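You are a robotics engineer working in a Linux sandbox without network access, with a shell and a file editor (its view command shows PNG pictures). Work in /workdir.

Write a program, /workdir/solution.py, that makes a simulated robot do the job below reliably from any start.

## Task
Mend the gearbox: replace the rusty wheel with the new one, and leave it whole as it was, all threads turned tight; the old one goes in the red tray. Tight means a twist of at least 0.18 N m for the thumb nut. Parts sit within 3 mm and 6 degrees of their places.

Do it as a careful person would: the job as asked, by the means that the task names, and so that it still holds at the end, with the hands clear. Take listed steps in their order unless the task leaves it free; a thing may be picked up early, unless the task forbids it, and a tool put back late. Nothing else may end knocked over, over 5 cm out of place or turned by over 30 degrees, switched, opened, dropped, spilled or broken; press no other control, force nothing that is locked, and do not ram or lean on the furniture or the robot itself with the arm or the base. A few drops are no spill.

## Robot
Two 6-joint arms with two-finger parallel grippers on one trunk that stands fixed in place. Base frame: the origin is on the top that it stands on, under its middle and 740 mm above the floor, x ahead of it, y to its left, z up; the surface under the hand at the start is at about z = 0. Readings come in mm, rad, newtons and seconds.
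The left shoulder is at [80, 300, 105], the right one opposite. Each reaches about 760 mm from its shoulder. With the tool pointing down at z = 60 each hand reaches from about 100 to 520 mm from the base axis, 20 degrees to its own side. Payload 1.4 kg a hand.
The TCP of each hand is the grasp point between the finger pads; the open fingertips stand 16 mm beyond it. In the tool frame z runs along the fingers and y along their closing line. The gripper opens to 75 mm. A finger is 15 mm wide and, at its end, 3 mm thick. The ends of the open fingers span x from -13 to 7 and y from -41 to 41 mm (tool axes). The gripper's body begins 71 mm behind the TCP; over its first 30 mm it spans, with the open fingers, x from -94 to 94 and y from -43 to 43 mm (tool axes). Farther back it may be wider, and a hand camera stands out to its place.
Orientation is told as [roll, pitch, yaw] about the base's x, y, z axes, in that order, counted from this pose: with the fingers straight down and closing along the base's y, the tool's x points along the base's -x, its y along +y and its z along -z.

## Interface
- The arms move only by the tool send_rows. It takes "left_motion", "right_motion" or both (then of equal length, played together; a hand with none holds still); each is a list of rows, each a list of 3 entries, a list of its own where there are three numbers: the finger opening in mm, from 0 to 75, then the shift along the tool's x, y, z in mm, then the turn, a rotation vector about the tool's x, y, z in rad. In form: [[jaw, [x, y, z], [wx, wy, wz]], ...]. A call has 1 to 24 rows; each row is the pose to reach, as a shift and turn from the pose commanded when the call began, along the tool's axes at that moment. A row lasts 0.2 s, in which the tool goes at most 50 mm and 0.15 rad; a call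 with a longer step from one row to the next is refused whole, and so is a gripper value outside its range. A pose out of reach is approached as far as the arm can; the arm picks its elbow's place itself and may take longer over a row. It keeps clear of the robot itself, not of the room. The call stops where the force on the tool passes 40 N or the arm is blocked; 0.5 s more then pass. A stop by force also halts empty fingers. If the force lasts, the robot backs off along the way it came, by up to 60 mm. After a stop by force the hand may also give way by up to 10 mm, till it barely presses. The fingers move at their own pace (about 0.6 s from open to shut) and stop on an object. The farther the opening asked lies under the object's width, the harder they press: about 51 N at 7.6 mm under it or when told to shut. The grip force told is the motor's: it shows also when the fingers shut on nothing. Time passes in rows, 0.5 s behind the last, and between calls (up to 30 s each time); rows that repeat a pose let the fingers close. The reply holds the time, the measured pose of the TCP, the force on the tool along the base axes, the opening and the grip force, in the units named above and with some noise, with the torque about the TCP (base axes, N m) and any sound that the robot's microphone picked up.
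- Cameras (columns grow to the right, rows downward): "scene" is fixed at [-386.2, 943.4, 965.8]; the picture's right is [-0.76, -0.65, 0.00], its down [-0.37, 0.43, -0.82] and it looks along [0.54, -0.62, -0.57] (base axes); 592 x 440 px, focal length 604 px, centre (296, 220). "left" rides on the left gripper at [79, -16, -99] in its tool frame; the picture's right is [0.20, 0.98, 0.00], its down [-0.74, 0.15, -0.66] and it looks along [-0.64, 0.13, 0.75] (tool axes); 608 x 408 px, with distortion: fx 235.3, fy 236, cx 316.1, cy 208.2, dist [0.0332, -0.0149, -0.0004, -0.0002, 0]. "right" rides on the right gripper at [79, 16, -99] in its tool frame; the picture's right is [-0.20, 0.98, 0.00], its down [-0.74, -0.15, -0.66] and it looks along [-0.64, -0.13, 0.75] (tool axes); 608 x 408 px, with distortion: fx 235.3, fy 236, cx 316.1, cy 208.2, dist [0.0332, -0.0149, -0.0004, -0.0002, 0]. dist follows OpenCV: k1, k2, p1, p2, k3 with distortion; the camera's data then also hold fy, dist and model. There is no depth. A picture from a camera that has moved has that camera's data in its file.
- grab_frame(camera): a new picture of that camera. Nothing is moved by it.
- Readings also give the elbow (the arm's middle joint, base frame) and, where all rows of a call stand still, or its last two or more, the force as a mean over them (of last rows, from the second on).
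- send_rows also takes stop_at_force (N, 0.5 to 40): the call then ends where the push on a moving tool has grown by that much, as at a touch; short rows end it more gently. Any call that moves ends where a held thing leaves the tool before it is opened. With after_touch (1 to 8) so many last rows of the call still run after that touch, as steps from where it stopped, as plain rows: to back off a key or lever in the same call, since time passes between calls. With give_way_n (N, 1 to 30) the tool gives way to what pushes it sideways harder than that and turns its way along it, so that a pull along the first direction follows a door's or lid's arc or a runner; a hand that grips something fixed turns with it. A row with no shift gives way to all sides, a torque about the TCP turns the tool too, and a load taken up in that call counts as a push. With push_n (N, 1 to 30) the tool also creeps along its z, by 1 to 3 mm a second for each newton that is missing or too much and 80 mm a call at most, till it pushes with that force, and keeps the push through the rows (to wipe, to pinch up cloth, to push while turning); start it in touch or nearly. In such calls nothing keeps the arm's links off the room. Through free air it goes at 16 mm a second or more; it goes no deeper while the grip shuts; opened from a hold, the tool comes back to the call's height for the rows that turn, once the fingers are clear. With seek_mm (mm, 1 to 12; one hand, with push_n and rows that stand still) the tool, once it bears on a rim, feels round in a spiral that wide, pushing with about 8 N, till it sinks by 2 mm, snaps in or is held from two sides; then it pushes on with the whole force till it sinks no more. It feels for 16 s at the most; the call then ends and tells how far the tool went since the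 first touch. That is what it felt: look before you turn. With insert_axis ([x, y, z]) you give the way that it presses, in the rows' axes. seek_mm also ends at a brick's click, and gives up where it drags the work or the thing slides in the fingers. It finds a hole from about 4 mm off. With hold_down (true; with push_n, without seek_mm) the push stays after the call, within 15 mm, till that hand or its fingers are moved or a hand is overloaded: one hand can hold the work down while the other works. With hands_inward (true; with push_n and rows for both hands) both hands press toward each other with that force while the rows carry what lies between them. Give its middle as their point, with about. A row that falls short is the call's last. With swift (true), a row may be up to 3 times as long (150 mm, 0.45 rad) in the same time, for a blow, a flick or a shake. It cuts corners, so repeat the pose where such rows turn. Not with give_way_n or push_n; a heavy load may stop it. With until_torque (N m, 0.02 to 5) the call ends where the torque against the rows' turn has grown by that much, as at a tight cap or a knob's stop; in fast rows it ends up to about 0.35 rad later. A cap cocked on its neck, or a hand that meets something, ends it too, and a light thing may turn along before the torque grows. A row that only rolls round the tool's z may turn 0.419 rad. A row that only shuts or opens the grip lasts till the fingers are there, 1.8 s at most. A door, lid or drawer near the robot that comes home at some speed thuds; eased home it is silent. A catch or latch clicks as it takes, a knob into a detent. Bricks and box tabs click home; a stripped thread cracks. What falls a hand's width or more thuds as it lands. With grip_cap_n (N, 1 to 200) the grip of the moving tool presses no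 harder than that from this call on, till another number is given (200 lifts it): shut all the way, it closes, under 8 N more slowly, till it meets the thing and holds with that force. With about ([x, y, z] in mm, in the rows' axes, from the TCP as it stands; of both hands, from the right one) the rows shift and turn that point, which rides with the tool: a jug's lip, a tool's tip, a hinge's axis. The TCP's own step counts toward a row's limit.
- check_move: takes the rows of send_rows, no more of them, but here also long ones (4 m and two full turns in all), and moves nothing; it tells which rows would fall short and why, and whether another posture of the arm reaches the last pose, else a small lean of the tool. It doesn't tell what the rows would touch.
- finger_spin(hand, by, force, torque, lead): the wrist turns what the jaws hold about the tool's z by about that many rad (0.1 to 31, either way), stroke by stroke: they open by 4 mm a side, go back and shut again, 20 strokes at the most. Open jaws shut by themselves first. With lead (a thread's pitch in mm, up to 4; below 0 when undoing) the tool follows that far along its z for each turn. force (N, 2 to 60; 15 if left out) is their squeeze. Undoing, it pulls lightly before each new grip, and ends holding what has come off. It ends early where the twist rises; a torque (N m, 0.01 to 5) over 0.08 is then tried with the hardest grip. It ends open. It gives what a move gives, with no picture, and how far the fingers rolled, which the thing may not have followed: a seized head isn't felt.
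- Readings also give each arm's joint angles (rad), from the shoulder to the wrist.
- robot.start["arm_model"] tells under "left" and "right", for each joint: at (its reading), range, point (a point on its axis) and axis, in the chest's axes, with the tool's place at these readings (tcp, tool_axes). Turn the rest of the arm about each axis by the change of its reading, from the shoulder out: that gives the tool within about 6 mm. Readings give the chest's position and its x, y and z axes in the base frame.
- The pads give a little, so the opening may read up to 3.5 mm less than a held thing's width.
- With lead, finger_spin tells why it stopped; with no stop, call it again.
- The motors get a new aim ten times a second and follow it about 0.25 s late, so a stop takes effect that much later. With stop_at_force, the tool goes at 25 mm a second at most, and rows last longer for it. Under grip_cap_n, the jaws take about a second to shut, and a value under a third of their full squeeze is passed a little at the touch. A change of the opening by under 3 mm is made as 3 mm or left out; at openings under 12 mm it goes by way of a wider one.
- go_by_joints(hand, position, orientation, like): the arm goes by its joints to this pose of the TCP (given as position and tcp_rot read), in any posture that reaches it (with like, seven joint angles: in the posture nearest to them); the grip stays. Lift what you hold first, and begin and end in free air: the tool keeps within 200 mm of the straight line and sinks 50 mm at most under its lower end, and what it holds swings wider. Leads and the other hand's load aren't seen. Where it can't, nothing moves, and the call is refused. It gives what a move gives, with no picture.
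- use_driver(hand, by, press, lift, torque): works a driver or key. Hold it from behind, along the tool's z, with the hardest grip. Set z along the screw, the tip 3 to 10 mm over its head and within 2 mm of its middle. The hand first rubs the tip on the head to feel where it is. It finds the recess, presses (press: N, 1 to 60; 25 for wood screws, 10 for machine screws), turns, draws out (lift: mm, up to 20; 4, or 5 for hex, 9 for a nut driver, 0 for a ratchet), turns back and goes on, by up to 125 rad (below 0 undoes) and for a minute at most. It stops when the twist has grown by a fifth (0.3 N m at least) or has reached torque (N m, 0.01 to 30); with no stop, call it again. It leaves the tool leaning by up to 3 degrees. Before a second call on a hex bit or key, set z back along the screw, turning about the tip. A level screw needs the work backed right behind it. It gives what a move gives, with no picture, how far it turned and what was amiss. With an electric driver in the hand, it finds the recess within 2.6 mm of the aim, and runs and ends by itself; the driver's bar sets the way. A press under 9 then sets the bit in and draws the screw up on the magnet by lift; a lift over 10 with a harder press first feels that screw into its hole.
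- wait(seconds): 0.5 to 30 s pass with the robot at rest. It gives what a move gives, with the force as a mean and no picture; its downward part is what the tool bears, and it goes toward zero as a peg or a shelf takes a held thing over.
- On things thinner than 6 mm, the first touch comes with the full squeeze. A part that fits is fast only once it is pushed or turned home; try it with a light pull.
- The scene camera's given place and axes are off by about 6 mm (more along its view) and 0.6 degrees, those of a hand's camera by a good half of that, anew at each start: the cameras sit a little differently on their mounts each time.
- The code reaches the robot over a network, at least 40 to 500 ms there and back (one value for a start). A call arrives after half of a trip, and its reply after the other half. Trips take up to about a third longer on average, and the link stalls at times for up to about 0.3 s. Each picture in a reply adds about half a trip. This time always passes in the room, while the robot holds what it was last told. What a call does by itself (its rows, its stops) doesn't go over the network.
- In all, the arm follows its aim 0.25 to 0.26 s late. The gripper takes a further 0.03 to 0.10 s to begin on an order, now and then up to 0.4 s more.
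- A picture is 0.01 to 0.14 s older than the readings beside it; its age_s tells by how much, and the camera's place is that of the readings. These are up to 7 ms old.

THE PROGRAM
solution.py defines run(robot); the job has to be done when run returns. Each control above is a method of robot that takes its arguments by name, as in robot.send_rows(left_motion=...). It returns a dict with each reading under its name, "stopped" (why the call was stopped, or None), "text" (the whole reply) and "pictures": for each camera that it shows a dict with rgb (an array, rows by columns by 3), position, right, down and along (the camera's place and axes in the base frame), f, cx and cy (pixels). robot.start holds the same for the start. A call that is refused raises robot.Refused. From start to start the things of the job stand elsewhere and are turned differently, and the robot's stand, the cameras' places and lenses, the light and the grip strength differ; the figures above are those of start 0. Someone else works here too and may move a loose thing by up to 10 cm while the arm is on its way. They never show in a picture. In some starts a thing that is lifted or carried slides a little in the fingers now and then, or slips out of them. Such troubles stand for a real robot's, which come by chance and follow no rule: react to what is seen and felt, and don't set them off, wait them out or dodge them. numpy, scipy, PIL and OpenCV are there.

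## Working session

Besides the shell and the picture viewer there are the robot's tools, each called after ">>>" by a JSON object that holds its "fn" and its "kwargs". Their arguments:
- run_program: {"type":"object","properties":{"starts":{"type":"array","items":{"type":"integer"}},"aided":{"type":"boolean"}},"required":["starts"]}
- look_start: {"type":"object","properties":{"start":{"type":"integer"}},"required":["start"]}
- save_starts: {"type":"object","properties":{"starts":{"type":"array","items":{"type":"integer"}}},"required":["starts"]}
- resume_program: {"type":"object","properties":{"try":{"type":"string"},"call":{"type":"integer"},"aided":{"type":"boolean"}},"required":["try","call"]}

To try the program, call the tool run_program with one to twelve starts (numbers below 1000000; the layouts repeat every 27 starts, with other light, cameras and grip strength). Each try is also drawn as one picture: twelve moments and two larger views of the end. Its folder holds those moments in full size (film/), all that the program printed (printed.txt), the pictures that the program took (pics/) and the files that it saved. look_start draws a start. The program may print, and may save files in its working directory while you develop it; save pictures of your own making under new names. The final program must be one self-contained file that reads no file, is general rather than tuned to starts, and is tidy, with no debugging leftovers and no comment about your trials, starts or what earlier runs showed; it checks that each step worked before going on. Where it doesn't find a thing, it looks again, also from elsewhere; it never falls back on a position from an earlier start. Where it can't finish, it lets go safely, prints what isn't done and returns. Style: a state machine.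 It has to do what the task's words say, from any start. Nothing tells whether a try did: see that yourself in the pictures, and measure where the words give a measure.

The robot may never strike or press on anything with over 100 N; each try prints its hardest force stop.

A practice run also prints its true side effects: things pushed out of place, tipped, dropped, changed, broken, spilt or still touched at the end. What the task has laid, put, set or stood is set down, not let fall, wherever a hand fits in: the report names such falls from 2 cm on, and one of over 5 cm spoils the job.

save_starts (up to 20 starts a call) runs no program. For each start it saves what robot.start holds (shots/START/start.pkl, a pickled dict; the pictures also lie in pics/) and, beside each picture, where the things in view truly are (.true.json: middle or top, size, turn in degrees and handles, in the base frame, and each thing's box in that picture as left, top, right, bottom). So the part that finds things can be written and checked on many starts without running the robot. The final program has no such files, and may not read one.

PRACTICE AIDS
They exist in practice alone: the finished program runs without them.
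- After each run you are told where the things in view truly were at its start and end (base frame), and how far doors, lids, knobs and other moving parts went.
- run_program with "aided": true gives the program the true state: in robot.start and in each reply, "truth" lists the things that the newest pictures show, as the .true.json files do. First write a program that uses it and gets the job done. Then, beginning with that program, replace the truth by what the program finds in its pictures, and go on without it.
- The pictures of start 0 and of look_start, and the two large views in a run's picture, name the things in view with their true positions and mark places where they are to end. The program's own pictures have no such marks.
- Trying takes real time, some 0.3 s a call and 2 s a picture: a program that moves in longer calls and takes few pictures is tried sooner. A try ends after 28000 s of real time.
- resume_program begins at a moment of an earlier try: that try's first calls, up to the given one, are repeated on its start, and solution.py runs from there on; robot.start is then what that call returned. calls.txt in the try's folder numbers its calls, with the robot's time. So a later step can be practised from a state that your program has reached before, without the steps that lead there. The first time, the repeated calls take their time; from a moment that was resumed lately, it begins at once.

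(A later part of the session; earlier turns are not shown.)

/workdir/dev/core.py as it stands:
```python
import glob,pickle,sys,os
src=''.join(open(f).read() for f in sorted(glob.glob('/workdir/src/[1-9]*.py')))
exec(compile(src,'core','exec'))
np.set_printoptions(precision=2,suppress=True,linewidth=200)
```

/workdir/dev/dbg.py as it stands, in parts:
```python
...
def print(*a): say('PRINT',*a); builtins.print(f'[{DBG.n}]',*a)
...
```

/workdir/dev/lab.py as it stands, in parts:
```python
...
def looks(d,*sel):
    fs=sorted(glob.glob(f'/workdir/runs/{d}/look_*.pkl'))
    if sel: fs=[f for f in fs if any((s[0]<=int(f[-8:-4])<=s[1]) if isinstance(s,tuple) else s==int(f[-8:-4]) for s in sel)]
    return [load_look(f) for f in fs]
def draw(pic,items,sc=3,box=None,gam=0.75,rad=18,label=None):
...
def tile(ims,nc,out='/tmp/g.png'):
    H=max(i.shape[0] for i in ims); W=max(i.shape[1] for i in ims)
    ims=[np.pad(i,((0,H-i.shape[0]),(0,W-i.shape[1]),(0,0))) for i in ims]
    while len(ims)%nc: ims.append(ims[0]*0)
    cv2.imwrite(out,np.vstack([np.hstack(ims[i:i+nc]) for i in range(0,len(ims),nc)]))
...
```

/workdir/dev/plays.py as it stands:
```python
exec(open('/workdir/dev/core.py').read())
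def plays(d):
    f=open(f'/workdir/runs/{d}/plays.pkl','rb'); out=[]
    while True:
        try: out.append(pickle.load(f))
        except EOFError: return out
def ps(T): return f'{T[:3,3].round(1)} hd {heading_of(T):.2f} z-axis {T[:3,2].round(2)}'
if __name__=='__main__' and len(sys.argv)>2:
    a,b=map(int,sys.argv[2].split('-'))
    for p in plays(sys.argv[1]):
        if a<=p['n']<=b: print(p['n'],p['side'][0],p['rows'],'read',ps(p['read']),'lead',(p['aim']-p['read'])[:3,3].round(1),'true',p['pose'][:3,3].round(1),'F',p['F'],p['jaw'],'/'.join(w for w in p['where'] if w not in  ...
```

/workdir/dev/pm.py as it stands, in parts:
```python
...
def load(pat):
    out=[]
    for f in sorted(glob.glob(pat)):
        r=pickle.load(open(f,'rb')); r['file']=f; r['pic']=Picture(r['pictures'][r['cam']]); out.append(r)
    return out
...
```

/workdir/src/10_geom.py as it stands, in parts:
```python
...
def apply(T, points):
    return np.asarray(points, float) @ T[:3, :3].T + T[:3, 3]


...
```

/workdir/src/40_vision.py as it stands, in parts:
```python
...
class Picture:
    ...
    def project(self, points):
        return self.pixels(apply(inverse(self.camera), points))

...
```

```bash
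cd /workdir && grep -n -A45 "> crank_on" runs/020_start63/log.txt | grep -v "find_box" | cut -c1-230 | head -70; python3 - <<'E'
exec(open('dev/lab.py').read())
for p in looks('020_start63',(530,560)):
    t=[x for x in p.D['truth'] if 'crank' in x['name']]
    print(p.n,p.D['where'][-3:],t and {k:t[0][k] for k in t[0] if k in('middle','top','turn','tilt')})
E
```

```text
419:[495 758s] > crank_on
420-[495 758s]  > pick crank .
421-[495 758s]   > locate crank
422-[495 758s]   < choose_grip crank . (0.00, 0.19, -0.19, 0.38, 0.55) = (left, <0.0,0.0,20.5 y75.7 t0.0>) 
423-[497 766s]   < travel right <255.0,-385.0,150.0 y-22.9 t5.7> = None r p=[ 264.4 -380.4  152.1] hd=-0.35 tilt=0.11 lead=[-9.2 -4.9 -2.1] F=[-0.9, 1.3, -1.1] Mz=0.0 jaw=43.2
424-[498 770s]   < travel left <304.4,74.2,67.0 y-14.9 t10.9> 40 = None l p=[299.7  84.3  63.5] hd=-0.21 tilt=0.19 lead=[ 4.9 -9.9  3.6] F=[-0.8, 1.3, -0.1] Mz=-0.07 jaw=39.8
425-[499 770s]   < spot crank . = True <300.1,72.3,1.7 y-90.6 t10.8> merit 0.73
426-[503 773s]   < spot crank . = True <301.0,72.8,1.5 y-91.1 t10.4> merit 0.70
427-[509 779s]   < spot crank . = True <300.7,72.3,1.3 y-91.0 t10.3> merit 0.73
428-[509 779s]   < close_in left crank <0.0,0.0,20.5 y75.7 t0.0> = True l p=[305.1  72.2  21.8] hd=-0.27 tilt=0.18 lead=[ 2.2 -8.7  3.6] F=[0.0, 0.0, 0.5] Mz=0.03 jaw=39.8
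429-[510 781s]   < squeeze left crank = None l p=[304.2  72.1  21.6] hd=-0.27 tilt=0.19 lead=[ 3.  -8.6  3.7] F=[-1.2, 1.7, 0.5] Mz=0.01 jaw=24.7
430-[511 781s]   < fit_held crank . = 0.44 grip at [0.   0.44 0.21] axis [0.01 0.  ] yaw -75.9
431-[513 784s]   < draw_up crank 13.22 = True l p=[301.9  72.5  34.9] hd=-0.27 tilt=0.20 lead=[ 5.3 -9.  10. ] F=[-0.3, 0.2, -0.9] Mz=-0.02 jaw=24.7 under=14.6
432-[513 784s]  > insert crank <21.2,0.0,49.0 y-0.5 t0.0> 49.00
433-[514 788s]   < travel left <158.2,-55.2,96.7 y-12.1 t0.3> = None l p=[160.8 -53.7  95.7] hd=-0.16 tilt=0.02 lead=[-2.4 -1.6  1. ] F=[0.9, 0.3, -0.2] Mz=-0.01 jaw=24.7
434-[515 788s]   < fit_held crank . = 0.65 grip at [-0.02  0.49  0.34] axis [0.01 0.  ] yaw -75.7
436-[523 794s]   < fit_held crank . = 0.61 grip at [0.03 0.52 0.31] axis [0. 0.] yaw -75.7
438-[523 794s]   < line_up crank <21.2,0.0,49.0 y-0.5 t0.0> 66.00 = None l p=[157.8 -55.1  86. ] hd=-0.22 tilt=0.01 lead=[-2.7  0.1  5.5] F=[0.9, -1.4, -0.1] Mz=0.0 jaw=24.7 under=65.2
439-[533 808s]   < sink crank 49.00 20 = True l p=[156.6 -54.5  69.6] hd=-0.22 tilt=0.03 lead=[ -1.7  -0.7 -20. ] F=[1.5, -1.6, 12.5] Mz=0.02 jaw=24.7 under=48.8
441-[539 814s]  < fit_mounted crank . . . = (<21.4,0.4,52.1 y-0.1 t1.2>, 0.44) 
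442-[539 814s]  < sits crank . = False 
444-[540 814s]  < fit_mounted crank . . . = (<21.4,0.2,51.7 y-0.2 t1.0>, 0.42) 
445-[540 814s]  < sits crank . = False 
447-[541 814s]  < fit_mounted crank . . . = (<21.4,0.3,51.7 y-0.2 t1.1>, 0.43) 
448-[541 814s]  < sits crank . = False 
449-[543 822s]  < travel left <173.3,-9.3,150.0 y-114.6 t20.1> 75.00 = None l p=[173.1  -9.2 145.4] hd=-1.95 tilt=0.35 lead=[ 0.2 -0.1  4.7] F=[-0.8, -0.6, 0.1] Mz=0.03 jaw=74.6
451-[544 822s]  < fit_mounted crank . . . = (<21.4,-0.2,51.7 y1.6 t1.0>, 0.46) 
452-[544 822s]  < sits crank . = False 
453-[544 822s] PRINT Trouble with 'put the crank back': the crank doesn't sit in its place.
454:[544 822s] > crank_on
455-[544 822s]  > pick crank .
456-[544 822s]   > locate crank
457-[544 822s]   < choose_grip crank . (0.00, 0.19, -0.19, 0.38, 0.55) = (right, <0.0,0.0,20.5 y104.3 t0.0>) 
458-[546 830s]   < travel left <255.0,385.0,150.0 y22.9 t5.7> = None l p=[235.8 390.9 144.4] hd=0.44 tilt=0.10 lead=[19.1 -5.3  5.7] F=[-0.8, -1.4, -1.1] Mz=0.0 jaw=74.6
459-[547 835s]   < travel right <158.6,-54.9,114.5 y16.7 t0.0> 40 = None r p=[156.4 -57.8 115.8] hd=0.33 tilt=0.01 lead=[ 2.2  2.9 -1.2] F=[0.4, -2.1, -1.1] Mz=0.01 jaw=40.3
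463-[557 842s]   < close_in right crank <0.0,0.0,20.5 y104.3 t0.0> = True r p=[157.7 -55.2  69. ] hd=0.30 tilt=0.00 lead=[0.6 1.4 1.4] F=[-0.3, -1.4, -0.8] Mz=0.01 jaw=40.3
464-[558 844s]   < squeeze right crank = None r p=[157.3 -54.7  69.5] hd=0.29 tilt=0.00 lead=[1.3 0.9 0.9] F=[-0.7, -0.5, -0.1] Mz=0.02 jaw=24.7
465-[559 844s]   < fit_held crank . = 0.51 grip at [-0.86 -0.54 -3.27] axis [-0.11 -0.  ] yaw -104.2
466-[561 847s]   < draw_up crank 69.50 = True r p=[157.  -54.8  88.7] hd=0.29 tilt=0.01 lead=[1.4 1.1 4.5] F=[0.8, 0.7, -1.9] Mz=0.03 jaw=24.7 under=71.6
467-[561 847s]  > insert crank <21.3,0.0,49.0 y-0.5 t0.0> 49.00
468-[562 849s]   < travel right <157.8,-54.7,93.2 y16.0 t6.4> = None r p=[156.  -54.8  91.6] hd=0.32 tilt=0.11 lead=[1.7 0.  1.6] F=[0.8, 0.8, 1.2] Mz=0.01 jaw=24.7
469-[563 849s]   < fit_held crank . = 0.56 grip at [-1.   -0.82 -3.84] axis [-0.06 -0.  ] yaw -105.0 SLID
471-[567 852s]   < fit_held crank . = 0.54 grip at [-1.04 -0.79 -3.76] axis [-0.06 -0.  ] yaw -104.7
473-[571 855s]   < fit_held crank . = 0.57 grip at [-1.03 -0.81 -3.73] axis [-0.06 -0.  ] yaw -104.7
475-[571 855s]   < line_up crank <21.3,0.0,49.0 y-0.5 t0.0> 66.00 = None r p=[157.8 -54.5  82.7] hd=0.29 tilt=0.06 lead=[1.  0.8 2. ] F=[0.1, 1.3, 0.3] Mz=0.03 jaw=24.7 under=66.0
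476-[579 866s]   < sink crank 49.00 20 = True r p=[157.1 -54.7  66. ] hd=0.28 tilt=0.08 lead=[  1.9   1.2 -20.2] F=[-0.5, 0.0, 14.9] Mz=-0.02 jaw=24.7 under=49.3
478-[585 871s]  < fit_mounted crank . . . = (<21.5,0.3,48.5 y-0.8 t0.4>, 0.35) 
479-[585 871s]  < sits crank . = True 
480-[585 871s] > inspect
481-[585 871s]  > old_wheel_out
482-[585 871s]   > locate red tray
483-[586 876s]    < travel right <295.5,-298.1,150.0 y-1.9 t8.6> 75.00 = None r p=[ 303.7 -293.8  149.3] hd=0.00 tilt=0.16 lead=[-8.2 -4.6  0.6] F=[-0.8, -0.1, -1.1] Mz=-0.05 jaw=74.6
484-[587 876s]    < spot red tray . = True <352.9,-308.5,1.6 y72.8 t0.7> merit 0.79
485-[588 879s]    < travel right <297.5,-325.8,150.0 y27.0 t8.6> 75.00 = None r p=[ 306.7 -320.6  150. ] hd=0.51 tilt=0.15 lead=[-9.2 -5.5 -0.1] F=[2.0, 1.7, 0.9] Mz=-0.06 jaw=74.6
486-[589 879s]    < spot red tray . = True <351.8,-310.4,1.3 y73.1 t2.1> merit 0.80
487-[589 879s]   > locate rusty wheel
488-[590 883s]    < travel right <294.3,-292.7,150.0 y-0.6 t8.6> 75.00 = None r p=[ 301.5 -287.6  149.7] hd=0.03 tilt=0.15 lead=[-7.2 -5.3  0.2] F=[2.4, 0.3, 0.8] Mz=0.02 jaw=74.6
489-[591 883s]    < spot rusty wheel . = False <351.4,-303.0,2.9 y-119.8 t0.4> merit 0.07
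490-[592 887s]    < travel right <304.2,-336.8,150.0 y45.3 t8.6> 75.00 = None r p=[ 313.8 -331.   151.5] hd=0.82 tilt=0.15 lead=[-9.5 -6.1 -1.5] F=[-2.5, 1.2, -1.3] Mz=-0.05 jaw=74.6
491-[593 887s]    < spot rusty wheel . = False <351.4,-303.0,2.9 y-119.8 t0.4> merit 0.07
492-[594 891s]    < travel right <294.3,-292.7,150.0 y-0.6 t8.6> 75.00 = None r p=[ 301.9 -288.2  151. ] hd=0.03 tilt=0.15 lead=[-7.6 -4.8 -1. ] F=[1.9, 0.0, 0.6] Mz=0.05 jaw=74.6
493-[595 891s]    < spot rusty wheel . = False <351.4,-303.0,2.9 y-119.8 t0.4> merit 0.25
494-[596 893s]    < travel right <352.8,-290.3,150.0 y0.0 t8.6> 75.00 = None r p=[ 361.6 -283.8  150.5] hd=0.04 tilt=0.16 lead=[-8.8 -6.8 -0.5] F=[-1.6, 1.4, -0.3] Mz=0.03 jaw=74.6
495-[597 893s]    < spot rusty wheel . = False <351.4,-303.0,2.9 y-119.8 t0.4> merit 0.07
496-[598 896s]    < travel right <232.8,-290.3,150.0 y0.0 t8.6> 75.00 = None r p=[ 242.6 -285.2  150.8] hd=0.04 tilt=0.16 lead=[-9.8 -5.3 -0.9] F=[0.3, 0.0, 0.7] Mz=0.04 jaw=74.6
497-[599 896s]    < spot rusty wheel . = False <351.4,-303.0,2.9 y-119.8 t0.4> merit 0.07
498-[600 900s]    < travel right <322.9,-400.3,150.0 y-23.2 t20.1> 75.00 = None r p=[ 331.2 -392.7  150.6] hd=-0.36 tilt=0.35 lead=[-8.1 -7.9 -0.7] F=[-1.8, 0.1, -1.3] Mz=-0.01 jaw=74.6
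499-[601 900s]    < spot rusty wheel . = False <351.4,-303.0,2.9 y-119.8 t0.4> merit 0.07
539 ['crank_on', 'check_seat', 'sight_box'] {'tilt': 5}
540 ['crank_on', 'check_seat', 'sight_box'] {'tilt': 5}
541 ['crank_on', 'check_seat', 'sight_box'] {'tilt': 5}
544 ['crank_on', 'check_seat', 'sight_box'] {'tilt': 5}
548 ['close_in', 'see_box', 'sight_box'] {'tilt': 5}
551 ['close_in', 'see_box', 'sight_box'] {'tilt': 5}
557 ['close_in', 'see_box', 'sight_box'] {'tilt': 5}
559 ['seat_for', 'fetch', 'pick'] {'tilt': 4}
```

```bash
cd /workdir && python3 - <<'E'
exec(open('dev/lab.py').read())
for p in looks('020_start63',(0,10),(505,590)):
    t=[x for x in p.D['truth'] if 'crank' in x['name']]
    print(p.n,p.D['where'][-3:],t and {k:t[0][k] for k in t[0] if k not in('name','box','boxes')})
E
python3 dev/plays.py 020_start63 522-539
```

```text
1 ['work', 'survey', 'find_camera'] {'centre': [204.0, -51.0, 76.0], 'size': [53.0, 121.0, 54.0], 'yaw': -71.0, 'tilt': 0, 'foot_top_z': [49.0, 103.0]}
3 ['survey', 'locate_box', 'sight_box'] {'centre': [204.0, -51.0, 76.0], 'size': [53.0, 121.0, 54.0], 'yaw': -71.0, 'tilt': 0, 'foot_top_z': [49.0, 103.0]}
5 ['survey', 'locate_box', 'sight_box'] {'centre': [204.0, -51.0, 76.0], 'size': [53.0, 121.0, 54.0], 'yaw': -71.0, 'tilt': 0, 'foot_top_z': [49.0, 103.0]}
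7 ['run', 'work', 'survey'] {'centre': [204.0, -51.0, 76.0], 'size': [53.0, 121.0, 54.0], 'yaw': -71.0, 'tilt': 0, 'foot_top_z': [49.0, 103.0]}
9 ['run', 'work', 'survey'] {'centre': [204.0, -51.0, 76.0], 'size': [53.0, 121.0, 54.0], 'yaw': -71.0, 'tilt': 0, 'foot_top_z': [49.0, 103.0]}
509 ['pick', 'reach_for', 'close_in'] {'centre': [352.0, 75.0, 19.0], 'size': [53.0, 121.0, 54.0], 'yaw': -75.0, 'tilt': 11, 'foot_top_z': [-20.0, 58.0]}
511 ['seat_for', 'fetch', 'pick'] {'centre': [352.0, 75.0, 19.0], 'size': [53.0, 121.0, 54.0], 'yaw': -76.0, 'tilt': 11, 'foot_top_z': [-20.0, 58.0]}
515 ['insert', 'see_box', 'sight_box'] {'centre': [207.0, -47.0, 99.0], 'size': [53.0, 121.0, 54.0], 'yaw': -69.0, 'tilt': 2, 'foot_top_z': [69.0, 128.0]}
523 ['line_up', 'see_box', 'sight_box'] {'centre': [205.0, -52.0, 91.0], 'size': [53.0, 121.0, 54.0], 'yaw': -73.0, 'tilt': 1, 'foot_top_z': [63.0, 119.0]}
539 ['crank_on', 'check_seat', 'sight_box'] {'centre': [206.0, -53.0, 75.0], 'size': [53.0, 121.0, 54.0], 'yaw': -73.0, 'tilt': 5, 'foot_top_z': [43.0, 107.0]}
540 ['crank_on', 'check_seat', 'sight_box'] {'centre': [206.0, -53.0, 75.0], 'size': [53.0, 121.0, 54.0], 'yaw': -73.0, 'tilt': 5, 'foot_top_z': [43.0, 107.0]}
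541 ['crank_on', 'check_seat', 'sight_box'] {'centre': [206.0, -53.0, 75.0], 'size': [53.0, 121.0, 54.0], 'yaw': -73.0, 'tilt': 5, 'foot_top_z': [43.0, 107.0]}
544 ['crank_on', 'check_seat', 'sight_box'] {'centre': [206.0, -53.0, 75.0], 'size': [53.0, 121.0, 54.0], 'yaw': -73.0, 'tilt': 5, 'foot_top_z': [43.0, 107.0]}
548 ['close_in', 'see_box', 'sight_box'] {'centre': [206.0, -53.0, 75.0], 'size': [53.0, 121.0, 54.0], 'yaw': -73.0, 'tilt': 5, 'foot_top_z': [43.0, 107.0]}
551 ['close_in', 'see_box', 'sight_box'] {'centre': [206.0, -53.0, 75.0], 'size': [53.0, 121.0, 54.0], 'yaw': -73.0, 'tilt': 5, 'foot_top_z': [43.0, 107.0]}
557 ['close_in', 'see_box', 'sight_box'] {'centre': [206.0, -53.0, 75.0], 'size': [53.0, 121.0, 54.0], 'yaw': -73.0, 'tilt': 5, 'foot_top_z': [43.0, 107.0]}
559 ['seat_for', 'fetch', 'pick'] {'centre': [206.0, -51.0, 76.0], 'size': [53.0, 121.0, 54.0], 'yaw': -71.0, 'tilt': 4, 'foot_top_z': [45.0, 107.0]}
563 ['insert', 'see_box', 'sight_box'] {'centre': [203.0, -51.0, 103.0], 'size': [53.0, 121.0, 54.0], 'yaw': -70.0, 'tilt': 2, 'foot_top_z': [74.0, 132.0]}
567 ['line_up', 'see_box', 'sight_box'] {'centre': [205.0, -50.0, 91.0], 'size': [53.0, 121.0, 54.0], 'yaw': -70.0, 'tilt': 0, 'foot_top_z': [64.0, 118.0]}
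571 ['line_up', 'see_box', 'sight_box'] {'centre': [205.0, -51.0, 92.0], 'size': [53.0, 121.0, 54.0], 'yaw': -71.0, 'tilt': 1, 'foot_top_z': [64.0, 120.0]}
585 ['crank_on', 'check_seat', 'sight_box'] {'centre': [206.0, -52.0, 75.0], 'size': [53.0, 121.0, 54.0], 'yaw': -72.0, 'tilt': 5, 'foot_top_z': [43.0, 107.0]}
587 ['old_wheel_out', 'locate', 'glimpse'] {'centre': [206.0, -52.0, 75.0], 'size': [53.0, 121.0, 54.0], 'yaw': -72.0, 'tilt': 5, 'foot_top_z': [43.0, 107.0]}
589 ['old_wheel_out', 'locate', 'glimpse'] {'centre': [206.0, -52.0, 75.0], 'size': [53.0, 121.0, 54.0], 'yaw': -72.0, 'tilt': 5, 'foot_top_z': [43.0, 107.0]}
522 l 1 read [160.3 -48.   89.6] hd -0.23 z-axis [-0.02  0.02 -1.  ] lead [-2.7  0.1  5.5] true [158.1 -55.2  86.1] F [0.9, -1.4, -0.1] 24.7 insert/line_up/settle
524 l 4 read [160.4 -48.   85.8] hd -0.23 z-axis [-0.01  0.01 -1.  ] lead [-2.8  0.1  4.3] true [157.8 -55.1  82.3] F [0.2, -1.2, 1.3] 24.7 insert/sink/shift
525 l 4 read [159.5 -47.8  79. ] hd -0.23 z-axis [-0.01  0.01 -1.  ] lead [-1.9 -0.1  6.1] true [157.  -54.9  75.6] F [3.3, -4.2, 1.2] 24.7 insert/sink/shift
526 l 4 read [160.1 -47.7  75. ] hd -0.23 z-axis [-0.01  0.01 -1.  ] lead [-2.5 -0.3  5.1] true [157.4 -54.8  71.6] F [0.8, -0.8, 2.0] 24.7 insert/sink/shift
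527 l 4 read [160.4 -47.6  74.8] hd -0.23 z-axis [-0.01  0.01 -1.  ] lead [-2.8 -0.4  0.3] true [157.8 -54.6  71.3] F [1.5, -1.9, 3.5] 24.7 insert/sink/shift
528 l 4 read [159.9 -47.6  74.5] hd -0.23 z-axis [-0.01 -0.   -1.  ] lead [-2.2 -0.5 -4.4] true [157.2 -54.7  71.1] F [1.3, -2.7, 5.4] 24.7 insert/sink/shift
529 l 4 read [159.5 -47.9  74.3] hd -0.23 z-axis [-0.01 -0.   -1.  ] lead [-1.8 -0.2 -9.2] true [156.8 -54.9  71. ] F [-1.1, 0.2, 6.9] 24.7 insert/sink/shift
530 l 4 read [159.5 -47.8  74. ] hd -0.23 z-axis [-0.01 -0.01 -1.  ] lead [ -1.8  -0.3 -13.9] true [156.8 -54.8  70.8] F [0.7, -3.6, 10.2] 24.7 insert/sink/shift
531 l 4 read [159.2 -47.5  73.1] hd -0.23 z-axis [-0.   -0.02 -1.  ] lead [ -1.5  -0.7 -18. ] true [156.6 -54.6  70. ] F [1.6, -1.2, 11.2] 24.7 insert/sink/shift
532 l 2 read [159.4 -47.5  72.9] hd -0.23 z-axis [-0.01 -0.02 -1.  ] lead [ -1.7  -0.7 -20. ] true [156.6 -54.5  69.6] F [1.1, -1.6, 12.9] 24.7 insert/sink/shift
533 l 2 read [159.4 -47.5  72.9] hd -0.23 z-axis [-0.01 -0.02 -1.  ] lead [ -1.7  -0.7 -20. ] true [156.6 -54.5  69.6] F [1.5, -1.6, 12.5] 24.7 insert/sink/shift
534 l 2 read [159.4 -47.5  74.5] hd -0.23 z-axis [-0.01 -0.01 -1.  ] lead [-1.7 -0.6 -4.1] true [156.9 -54.5  71.3] F [-1.1, 2.4, 4.6] 24.7 crank_on/shift
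535 l 2 read [159.2 -47.7  74.6] hd -0.23 z-axis [-0.01 -0.01 -1.  ] lead [-1.5 -0.4 -4.2] true [156.5 -54.8  71.3] F [-0.4, 2.2, 3.2] 24.7 work/crank_on
536 l 1 read [159.1 -47.5  74.8] hd -0.23 z-axis [-0.01 -0.01 -1.  ] lead [-1.4 -0.5 -2.7] true [156.5 -54.7  71.6] F [-1.4, 2.6, 0.8] 24.7 crank_on/let_go/shift
537 l 2 read [159.  -46.9  73.5] hd -0.23 z-axis [-0.01 -0.   -1.  ] lead [-1.3 -1.1 -1.4] true [156.5 -53.9  70.2] F [0.1, 0.7, 0.6] 39.6 crank_on/let_go/grip
538 l 4 read [158.8 -44.8  97.9] hd -0.23 z-axis [-0.02  0.02 -1.  ] lead [-1.2 -3.   4.2] true [156.3 -52.   94.5] F [0.1, 2.3, -1.0] 39.6 crank_on/let_go/shift
```

```bash
cd /workdir && python3 - <<'E'
exec(open('dev/lab.py').read())
import os
for d in sorted(os.listdir('runs')):
    if not d.startswith(('020','018','017','016','015')): continue
    fs=sorted(glob.glob(f'runs/{d}/look_*.pkl'))
    out=[]
    for f in fs:
        D=pickle.load(open(f,'rb'))
        if not D.get('truth'): continue
        t=[x for x in D['truth'] if 'crank' in x['name']]
        if t and ('crank_on' in D['where'] and 'check_seat' in D['where'] or (not out)): out.append((f[-8:-4],t[0]['centre'],t[0]['yaw'],t[0]['tilt']))
    print(d,out[:2],out[-1:] if len(out)>2 else '')
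E
```

```text
Traceback (most recent call last):
  File "<stdin>", line 11, in <module>
KeyError: 'where'
```

```bash
cd /workdir && python3 - <<'E'
exec(open('dev/lab.py').read())
import os
for d in sorted(os.listdir('runs')):
    if not d.startswith(('020','018','017','016','015')): continue
    fs=sorted(glob.glob(f'runs/{d}/look_*.pkl'))
    out=[]
    for f in fs:
        D=pickle.load(open(f,'rb'))
        if not D.get('truth') or 'where' not in D: continue
        t=[x for x in D['truth'] if 'crank' in x['name']]
        if t and ('crank_on' in D['where'] and 'check_seat' in D['where'] or (not out)): out.append((f[-8:-4],t[0]['centre'],t[0]['yaw'],t[0]['tilt']))
    if len(out)>1: print(d,out[:2],out[-1:] if len(out)>2 else '')
E
ls runs/020_start58 | grep -v -E "look_|state_"; cat runs/020_start58/printed.txt | tail -20
```

```text
020_start58 [('0001', [288.0, 21.0, 76.0], -96.0, 0), ('0538', [288.0, 19.0, 75.0], -97.0, 5)] 
020_start59 [('0001', [274.0, -54.0, 76.0], -122.0, 0), ('0522', [275.0, -54.0, 75.0], -121.0, 5)] 
020_start63 [('0001', [204.0, -51.0, 76.0], -71.0, 0), ('0539', [206.0, -53.0, 75.0], -73.0, 5)] [('0585', [206.0, -52.0, 75.0], -72.0, 5)]
020_start65 [('0001', [340.0, -177.0, 76.0], -62.0, 0), ('0563', [341.0, -176.0, 75.0], -60.0, 5)] 
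020_start72 [('0001', [257.0, 56.0, 76.0], -38.0, 0), ('0509', [258.0, 56.0, 75.0], -38.0, 5)] 
020_start77 [('0001', [237.0, -126.0, 76.0], -70.0, 0), ('0531', [238.0, -124.0, 75.0], -68.0, 4)] 
020_start82 [('0001', [245.0, -11.0, 76.0], -84.0, 0), ('0549', [246.0, -11.0, 75.0], -83.0, 5)] 
calls.txt
film
film.png
log.txt
pics
plays.pkl
printed.txt
solution.py
[585] Trouble with 'look the work over': the left hand was stopped on its way.
[662] Trouble with 'look the work over': the rusty wheel is nowhere to be seen.
[737] Trouble with 'look the work over': the rusty wheel is nowhere to be seen.
[812] Trouble with 'look the work over': the rusty wheel is nowhere to be seen.
[887] Trouble with 'look the work over': the rusty wheel is nowhere to be seen.
[888] Not done: look the work over.
[888] END 1424.5
```

```bash
cd /workdir && for s in 58 63 72; do grep -n -A16 "> crank_off" runs/020_start$s/log.txt | grep -E "squeeze|draw_up" | cut -c1-200; n=$(grep -A16 "> crank_off" runs/020_start$s/log.txt | grep squeeze | head -1 | sed 's/\[\([0-9]*\).*/\1/'); python3 dev/plays.py 020_start$s $((n-1))-$((n+5)); done; grep -h "!!" runs/020_start*/log.txt | sed 's/^[^!]*!!//' | sed 's/[0-9.]\+/N/g' | sort | uniq -c | sort -rn | head -20
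```

```text
49-[44 68s]   < squeeze left crank = None l p=[246.8  37.2  68.9] hd=-0.63 tilt=0.01 lead=[ 1.2 -0.7  0.3] F=[-0.7, 1.4, 0.3] Mz=0.04 jaw=24.8
44 l 2 read [244.8  46.6  69.9] hd -0.60 z-axis [-0.02  0.03 -1.  ] lead [ 1.2 -0.7  0.3] true [246.8  37.2  68.9] F [-0.7, 1.4, 0.3] 24.8 pick/squeeze/grip
46 l 6 read [244.6  47.3  85.4] hd -0.60 z-axis [-0.03  0.04 -1.  ] lead [ 1.4 -1.4  4.5] true [246.7  37.9  84.5] F [-0.5, -0.6, -1.7] 24.8 pick/draw_up/shift
47 l 3 read [244.9  47.   93.3] hd -0.60 z-axis [-0.03  0.04 -1.  ] lead [ 1.1 -1.1  3.4] true [247.   37.5  92.3] F [0.1, 0.0, -1.2] 24.8 pick/draw_up/shift
49 l 29 read [215.2 432.6  74.3] hd 1.60 z-axis [ 0.02 -0.21 -0.98] lead [2.3 1.4 0.5] true [222.1 437.5  73.5] F [-1.3, -1.4, -0.2] 24.8 park/travel
45-[38 64s]   < squeeze left crank = None l p=[158.2 -54.8  70.1] hd=-0.21 tilt=0.00 lead=[-0.6 -0.7 -2. ] F=[-0.2, 1.7, 0.1] Mz=-0.01 jaw=24.7
38 l 2 read [160.  -48.1  73.3] hd -0.22 z-axis [-0.01  0.01 -1.  ] lead [-0.6 -0.7 -2. ] true [158.2 -54.8  70.1] F [-0.2, 1.7, 0.1] 24.7 pick/squeeze/grip
40 l 7 read [159.7 -46.8  89.9] hd -0.22 z-axis [-0.01  0.03 -1.  ] lead [-0.4 -1.8  3.4] true [158.  -53.7  86.7] F [-0.9, 1.2, -1.6] 24.7 pick/draw_up/shift
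41 l 3 read [159.7 -47.3  95.5] hd -0.22 z-axis [-0.01  0.03 -1.  ] lead [-0.4 -1.3  3.7] true [158.  -54.   92.2] F [-0.1, 1.0, -1.8] 24.7 pick/draw_up/shift
42 l 13 read [302.2  79.3  80. ] hd -0.26 z-axis [-0.19  0.01 -0.98] lead [ 0.1  1.3 -0.7] true [303.7  73.1  76. ] F [-2.5, 2.1, -1.8] 24.7 park/travel
54-[43 96s]   < squeeze right crank = None r p=[214.8  26.3  68.3] hd=0.65 tilt=0.00 lead=[-0.3 -0.6 -0.7] F=[-0.7, -1.2, -0.4] Mz=-0.04 jaw=25.1
43 r 2 read [211.7  35.1  71.3] hd 0.65 z-axis [ 0.03  0.03 -1.  ] lead [-0.3 -0.6 -0.7] true [214.8  26.3  68.3] F [-0.7, -1.2, -0.4] 25.1 pick/squeeze/grip
45 r 7 read [211.4  32.9  86.3] hd 0.65 z-axis [ 0.02  0.01 -1.  ] lead [-0.1  1.4  5. ] true [214.5  24.3  83.7] F [-0.4, -0.7, -1.7] 25.1 pick/draw_up/shift
46 r 3 read [211.7  33.4  93.4] hd 0.65 z-axis [ 0.02  0.02 -1.  ] lead [-0.4  0.8  5. ] true [214.8  24.9  90.7] F [-1.0, 0.3, -1.0] 25.1 pick/draw_up/shift
47 r 14 read [ 244.  -169.    71.1] hd 0.77 z-axis [-0.09 -0.12 -0.99] lead [ 0.6 -1.5  1.8] true [ 241.9 -175.7   71.5] F [0.6, 1.3, -0.7] 25.1 park/travel
     49  send_rows: stops so far: N
     11  send_rows: heard: pop
     10  send_rows: stopped in row N (right hand): the torque grew by the amount asked; the commanded pose is now the measured one
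      7  send_rows: stopped in row N (left hand): the torque grew by the amount asked; the commanded pose is now the measured one
      2  send_rows: stopped in row N (right hand): the held thing left the tool; the commanded pose is now the measured one
      2  send_rows: right hand out of reach, approached as far as the arm can: row N (row N: the arm would meet the other arm; short by N mm and N rad) | stops so far: N
      2  send_rows: left hand out of reach, approached as far as the arm can: row N (row N: the arm would meet the other arm; short by N mm and N rad)
      1  send_rows: stopped in row N (left hand): the held thing left the tool; the commanded pose is now the measured one
      1  send_rows: left hand out of reach, approached as far as the arm can: row N (row N: the arm would meet the other arm; short by N mm and N rad) | the left forearm leant on something, up to N N | stops so far: N | stopped in row N (right hand): the arm was blocked; the commanded pose is now the measured one
      1  send_rows: left hand out of reach, approached as far as the arm can: row N (row N: the arm can't take that pose from this posture; short by N mm and N rad)
```

```bash
cd /workdir && python3 - <<'E'
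exec(open('dev/ov.py').read().split("if __name__")[0])
L=looks('020_start63',3,5,539,544)
ims=[]
for p in L:
    E=p.D['extra']; 
    B=E['box'] if E['box'] is not None else L[-1].D['extra']['box']
    c=p.project(apply(B,(21,40,60)))
    ims.append(draw(p,[],4,np.r_[c-(90,70),c+(90,70)].round()))
tile(ims,2)
E
```

```text
(no output)
```

View /tmp/g.png

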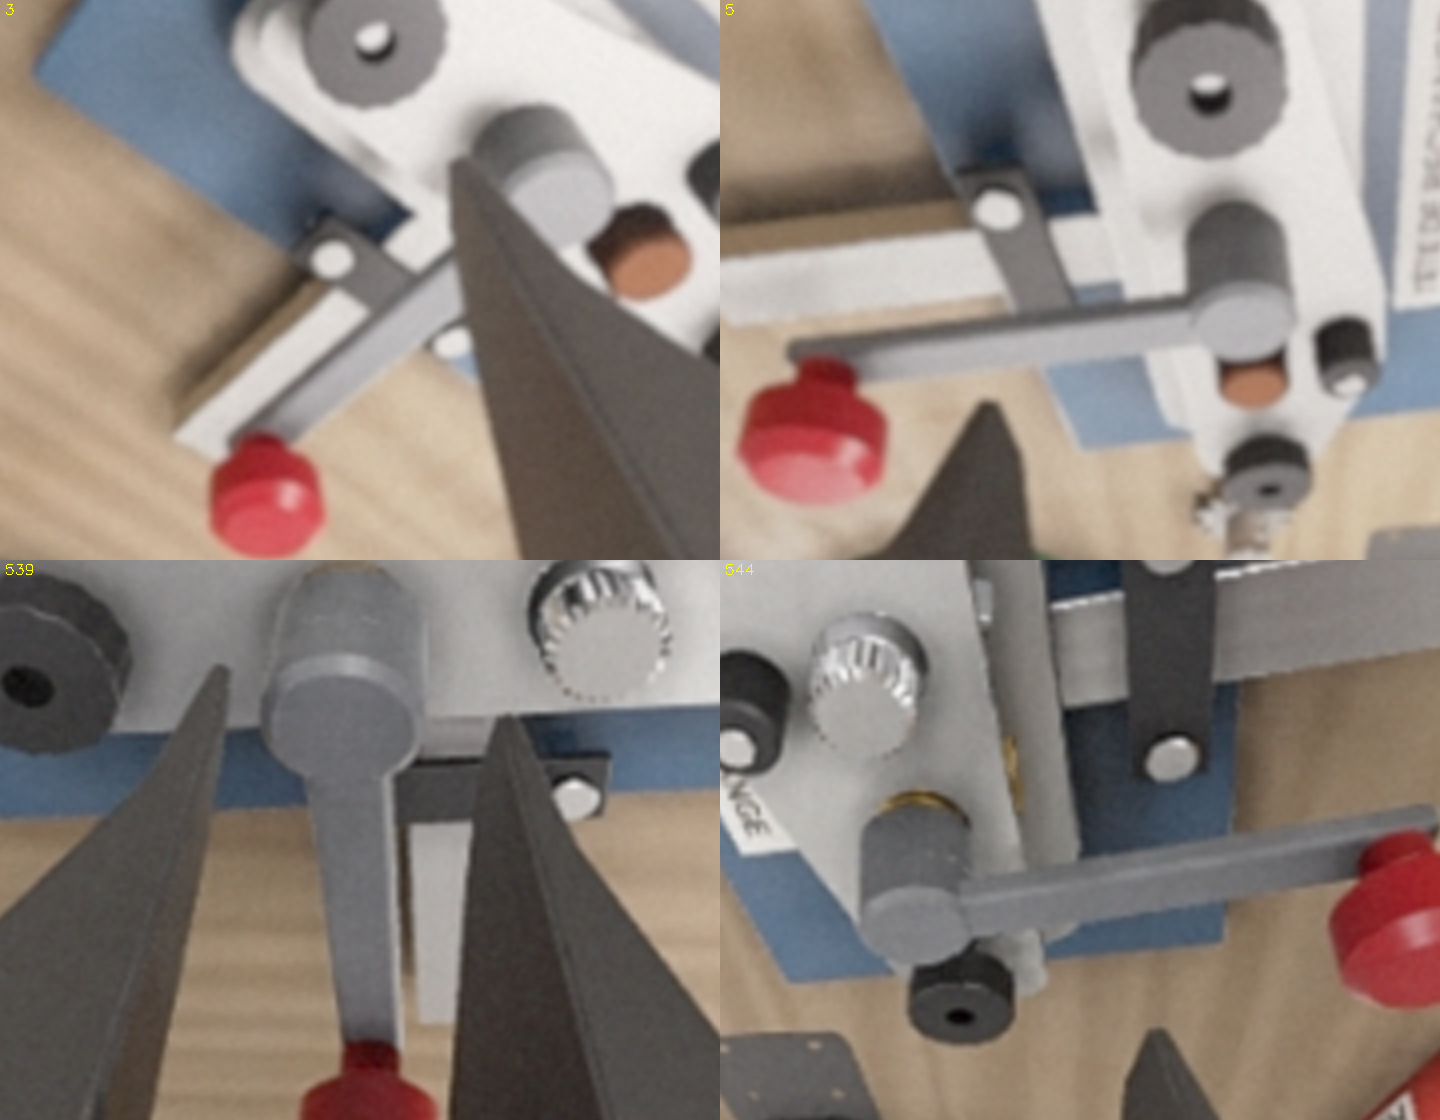

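```bash
cd /workdir && grep -h -B2 "heard: pop" runs/020_start5*/log.txt runs/020_start63/log.txt | cut -c1-200; python3 - <<'E'
exec(open('dev/lab.py').read())
for d in ('020_start58','020_start63','020_start72'):
  for p in looks(d,(20,60)):
    t=[x for x in p.D['truth'] if 'crank' in x['name']]
    print(d,p.n,p.D['where'][-3:],t and {k:t[0][k] for k in t[0] if k in('centre','yaw','tilt')})
E
```

```text
[44 68s]   < squeeze left crank = None l p=[246.8  37.2  68.9] hd=-0.63 tilt=0.01 lead=[ 1.2 -0.7  0.3] F=[-0.7, 1.4, 0.3] Mz=0.04 jaw=24.8
[45 68s]   < fit_held crank . = 0.52 grip at [ 0.22  0.37 -0.57] axis [0. 0.] yaw -75.4
[46 70s]   !! send_rows: heard: pop
--
[41 76s]   < squeeze right crank = None r p=[249.5 -19.4  70.1] hd=-0.61 tilt=0.00 lead=[-0.8  0.9 -0.1] F=[-0.1, -1.1, 0.1] Mz=-0.01 jaw=25.0
[42 76s]   < fit_held crank . = 0.59 grip at [-0.39 -0.48  0.41] axis [-0. -0.] yaw -105.0
[43 79s]   !! send_rows: heard: pop
--
[38 64s]   < squeeze left crank = None l p=[158.2 -54.8  70.1] hd=-0.21 tilt=0.00 lead=[-0.6 -0.7 -2. ] F=[-0.2, 1.7, 0.1] Mz=-0.01 jaw=24.7
[39 64s]   < fit_held crank . = 0.59 grip at [0.09 0.48 0.63] axis [-0.  0.] yaw -75.6
[40 66s]   !! send_rows: heard: pop
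020_start58 20 ['run', 'work', 'survey'] {'centre': [288.0, 21.0, 76.0], 'yaw': -96.0, 'tilt': 0}
020_start58 22 ['run', 'work', 'survey'] {'centre': [288.0, 21.0, 76.0], 'yaw': -96.0, 'tilt': 0}
020_start58 24 ['survey', 'locate', 'glimpse'] {'centre': [288.0, 21.0, 76.0], 'yaw': -96.0, 'tilt': 0}
020_start58 26 ['survey', 'locate', 'glimpse'] {'centre': [288.0, 21.0, 76.0], 'yaw': -96.0, 'tilt': 0}
020_start58 28 ['survey', 'locate', 'glimpse'] {'centre': [288.0, 21.0, 76.0], 'yaw': -96.0, 'tilt': 0}
020_start58 30 ['survey', 'locate', 'glimpse'] {'centre': [288.0, 21.0, 76.0], 'yaw': -96.0, 'tilt': 0}
020_start58 32 ['close_in', 'see_box', 'sight_box'] {'centre': [288.0, 21.0, 76.0], 'yaw': -96.0, 'tilt': 0}
020_start58 35 ['close_in', 'see_box', 'sight_box'] {'centre': [288.0, 21.0, 76.0], 'yaw': -96.0, 'tilt': 0}
020_start58 38 ['close_in', 'see_box', 'sight_box'] {'centre': [288.0, 21.0, 76.0], 'yaw': -96.0, 'tilt': 0}
020_start58 43 ['close_in', 'see_box', 'sight_box'] {'centre': [288.0, 21.0, 76.0], 'yaw': -96.0, 'tilt': 0}
020_start58 45 ['crank_off', 'put_aside', 'pick'] {'centre': [288.0, 21.0, 76.0], 'yaw': -96.0, 'tilt': 0}
020_start58 50 ['crank_off', 'put_aside', 'park'] {'centre': [200.0, 488.0, 71.0], 'yaw': 29.0, 'tilt': 11}
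020_start58 58 ['put_aside', 'park', 'set_down'] {'centre': [202.0, 490.0, 19.0], 'yaw': 30.0, 'tilt': 11}
020_start63 20 ['run', 'work', 'survey'] {'centre': [204.0, -51.0, 76.0], 'yaw': -71.0, 'tilt': 0}
020_start63 22 ['run', 'work', 'survey'] {'centre': [204.0, -51.0, 76.0], 'yaw': -71.0, 'tilt': 0}
020_start63 24 ['survey', 'locate', 'glimpse'] {'centre': [204.0, -51.0, 76.0], 'yaw': -71.0, 'tilt': 0}
020_start63 26 ['survey', 'locate', 'glimpse'] {'centre': [204.0, -51.0, 76.0], 'yaw': -71.0, 'tilt': 0}
020_start63 28 ['survey', 'locate', 'glimpse'] {'centre': [204.0, -51.0, 76.0], 'yaw': -71.0, 'tilt': 0}
020_start63 30 ['survey', 'locate', 'glimpse'] {'centre': [204.0, -51.0, 76.0], 'yaw': -71.0, 'tilt': 0}
020_start63 32 ['close_in', 'see_box', 'sight_box'] {'centre': [204.0, -51.0, 76.0], 'yaw': -71.0, 'tilt': 0}
020_start63 34 ['close_in', 'see_box', 'sight_box'] {'centre': [204.0, -51.0, 76.0], 'yaw': -71.0, 'tilt': 0}
020_start63 37 ['close_in', 'see_box', 'sight_box'] {'centre': [204.0, -51.0, 76.0], 'yaw': -71.0, 'tilt': 0}
020_start63 39 ['crank_off', 'put_aside', 'pick'] {'centre': [204.0, -51.0, 76.0], 'yaw': -72.0, 'tilt': 0}
020_start63 43 ['crank_off', 'put_aside', 'park'] {'centre': [350.0, 75.0, 76.0], 'yaw': -74.0, 'tilt': 10}
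020_start63 51 ['put_aside', 'park', 'set_down'] {'centre': [351.0, 75.0, 19.0], 'yaw': -75.0, 'tilt': 11}
020_start63 53 ['close_in', 'see_box', 'sight_box'] {'centre': [351.0, 75.0, 19.0], 'yaw': -75.0, 'tilt': 11}
020_start63 55 ['close_in', 'see_box', 'sight_box'] {'centre': [351.0, 75.0, 19.0], 'yaw': -75.0, 'tilt': 11}
020_start63 59 ['close_in', 'see_box', 'sight_box'] {'centre': [351.0, 75.0, 19.0], 'yaw': -75.0, 'tilt': 11}
020_start72 20 ['run', 'work', 'survey'] {'centre': [257.0, 56.0, 76.0], 'yaw': -38.0, 'tilt': 0}
020_start72 22 ['run', 'work', 'survey'] {'centre': [257.0, 56.0, 76.0], 'yaw': -38.0, 'tilt': 0}
020_start72 24 ['survey', 'locate', 'glimpse'] {'centre': [257.0, 56.0, 76.0], 'yaw': -38.0, 'tilt': 0}
020_start72 26 ['survey', 'locate', 'glimpse'] {'centre': [257.0, 56.0, 76.0], 'yaw': -38.0, 'tilt': 0}
020_start72 29 ['survey', 'locate', 'glimpse'] {'centre': [257.0, 56.0, 76.0], 'yaw': -38.0, 'tilt': 0}
020_start72 31 ['survey', 'locate', 'glimpse'] {'centre': [257.0, 56.0, 76.0], 'yaw': -38.0, 'tilt': 0}
020_start72 33 ['survey', 'locate', 'glimpse'] {'centre': [257.0, 56.0, 76.0], 'yaw': -38.0, 'tilt': 0}
020_start72 35 ['survey', 'locate', 'glimpse'] {'centre': [257.0, 56.0, 76.0], 'yaw': -38.0, 'tilt': 0}
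020_start72 37 ['close_in', 'see_box', 'sight_box'] {'centre': [257.0, 56.0, 76.0], 'yaw': -38.0, 'tilt': 0}
020_start72 39 ['close_in', 'see_box', 'sight_box'] {'centre': [257.0, 56.0, 76.0], 'yaw': -38.0, 'tilt': 0}
020_start72 42 ['close_in', 'see_box', 'sight_box'] {'centre': [257.0, 56.0, 76.0], 'yaw': -38.0, 'tilt': 0}
020_start72 44 ['crank_off', 'put_aside', 'pick'] {'centre': [257.0, 56.0, 76.0], 'yaw': -37.0, 'tilt': 0}
020_start72 48 ['crank_off', 'put_aside', 'park'] {'centre': [282.0, -137.0, 70.0], 'yaw': -31.0, 'tilt': 10}
020_start72 56 ['put_aside', 'park', 'set_down'] {'centre': [284.0, -138.0, 19.0], 'yaw': -31.0, 'tilt': 11}
020_start72 59 ['close_in', 'see_box', 'sight_box'] {'centre': [284.0, -138.0, 19.0], 'yaw': -31.0, 'tilt': 11}
```

```bash
cd /workdir && grep -r -h -o "heard: [a-z ,]*" runs/*/log.txt runs/*/printed.txt 2>/dev/null | sort | uniq -c; grep -r -l "click" runs/*/log.txt runs/*/printed.txt 2>/dev/null | head; grep -r -h -B4 -A3 "click" runs/*/log.txt runs/*/printed.txt 2>/dev/null | cut -c1-220 | head -60
```

```text
     25 heard: pop
      1 heard: pop 
```

```bash
cd /workdir && sed -n 530,540p runs/020_start63/calls.txt && cat > solution.py <<'E'
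import numpy as np
def brief(r):
    return ' | '.join(l for l in r['text'].split('\n') if not any(l.startswith(k) for k in('left_','right_','chest','time','left joints allow','right joints allow','taken')))[:300]
def run(robot):
    def rep(tag,r):
        t=[x for x in r.get('truth') or [] if 'crank' in x['name']]
        print(tag,r['left_position'],r['left_tcp_rot'],r['left_force'],r['left_opening'],brief(r),t and (t[0]['centre'],t[0]['tilt'],t[0]['yaw']))
    rep('start',robot.start)
    for k in range(7):
        r=robot.send_rows(left_motion=[[0,[0,0,2],[0,0,0]],[0,[0,0,4],[0,0,0]],[0,[0,0,4],[0,0,0]],[0,[0,0,4],[0,0,0]]]); rep(f'push{k}',r)
        if r['stopped'] or 'heard' in r['text']: break
    rep('pic',robot.grab_frame(camera='left'))
    n=4*(k+1)+17 if not r['stopped'] else 0
    rep('ease',robot.send_rows(left_motion=[[0,[0,0,-n*i/4],[0,0,0]] for i in (1,2,3,4,4)]))
    rep('open',robot.send_rows(left_motion=[[40,[0,0,0],[0,0,0]]]*2))
    rep('up',robot.send_rows(left_motion=[[40,[0,0,-i*10],[0,0,0]] for i in (1,2,3,3)]))
    rep('pic',robot.grab_frame(camera='left'))
E
```

```text
530 804.8 s send_rows
531 806.3 s send_rows
532 807.3 s send_rows
533 808.4 s send_rows
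534 809.4 s send_rows
535 810.5 s send_rows
536 811.3 s send_rows
537 812.6 s send_rows
538 814.0 s send_rows
539 814.2 s grab_frame
540 814.6 s grab_frame
```

>>> {"fn": "resume_program", "kwargs": {"try": "020_start63", "call": 533, "aided": true}}

```text
start 63: the program crashed; ended at 812 s after 3 calls; force stops 0; side effects: oh crank is still touched; picture: runs/021_start63/film.png
truly, at the start (base frame, mm): gearbox housing middle [191.0, -30.0, 29.0], turned -86.0 degrees; new wheel middle [157.0, 158.0, 17.0], turned 66.0 degrees; gear cover middle [145.0, -33.0, 53.0], turned -86.0 degrees; thumb nut middle [149.0, 41.0, 55.0], turned -86.0 degrees; thumb nut middle [158.0, -106.0, 55.0], turned -86.0 degrees; crank middle [204.0, -51.0, 76.0], turned -71.0 degrees; rusty wheel middle [152.0, -11.0, 45.0], turned -86.0 degrees; scrap top [358.0, -297.0, 4.0], turned -106.0 degrees; red tray middle [358.0, -297.0, 16.0], turned -106.0 degrees; opener leaflet middle [534.0, 337.0, 133.0], turned -99.0 degrees; green parts tray middle [298.0, 232.0, 6.0], turned -63.0 degrees; yellow t-shirt middle [518.0, -33.0, 38.0], its own corners (two of the hem, then the upper outer ends) [[603.0, -44.0, 2.0], [513.0, -60.0, 2.0], [500.0, 67.0, 1.0], [575.0, -108.0, 2.0]], the middle of its top edge [429.0, 27.0, 1.0], 17% lying open
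truly, at the end (base frame, mm): gearbox housing middle [191.0, -30.0, 29.0], turned -86.0 degrees; new wheel middle [152.0, -11.0, 45.0], turned 94.0 degrees; gear cover middle [146.0, -33.0, 53.0], turned -86.0 degrees; thumb nut middle [149.0, 41.0, 55.0], turned -130.0 degrees; thumb nut middle [158.0, -106.0, 55.0], turned -22.0 degrees; crank middle [204.0, -51.0, 76.0], turned -73.0 degrees; rusty wheel middle [356.0, -292.0, 21.0], turned -119.0 degrees; scrap top [358.0, -297.0, 4.0], turned -106.0 degrees; red tray middle [358.0, -297.0, 16.0], turned -106.0 degrees; green parts tray middle [298.0, 232.0, 6.0], turned -63.0 degrees; yellow t-shirt middle [518.0, -33.0, 38.0], its own corners (two of the hem, then the upper outer ends) [[603.0, -44.0, 2.0], [513.0, -60.0, 2.0], [500.0, 67.0, 1.0], [575.0, -108.0, 2.0]], the middle of its top edge [429.0, 27.0, 1.0], 17% lying open
start [159.4, -47.7, 73.1] [-0.016, 0.002, -0.234] [1.6, -1.3, 12.2] 24.7  ([204.0, -51.0, 76.0], 2, -73.0)
push0 [159.0, -47.8, 72.7] [-0.023, 0.0, -0.236] [2.0, 0.0, 14.6] 24.7  ([204.0, -51.0, 76.0], 2, -73.0)
push1 [159.1, -47.7, 72.0] [-0.024, -0.002, -0.236] [2.3, -1.9, 15.0] 24.7 heard: snap ([204.0, -51.0, 76.0], 2, -73.0)
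Traceback (most recent call last):
  File "solution.py", line 12, in run
    rep('pic',robot.grab_frame(camera='left'))
    ~~~^^^^^^^^^^^^^^^^^^^^^^^^^^^^^^^^^^^^^^^
  File "solution.py", line 7, in rep
    print(tag,r['left_position'],r['left_tcp_rot'],r['left_force'],r['left_opening'],brief(r),t and (t[0]['centre'],t[0]['tilt'],t[0]['yaw']))
              ~^^^^^^^^^^^^^^^^^
KeyError: 'left_position'
```

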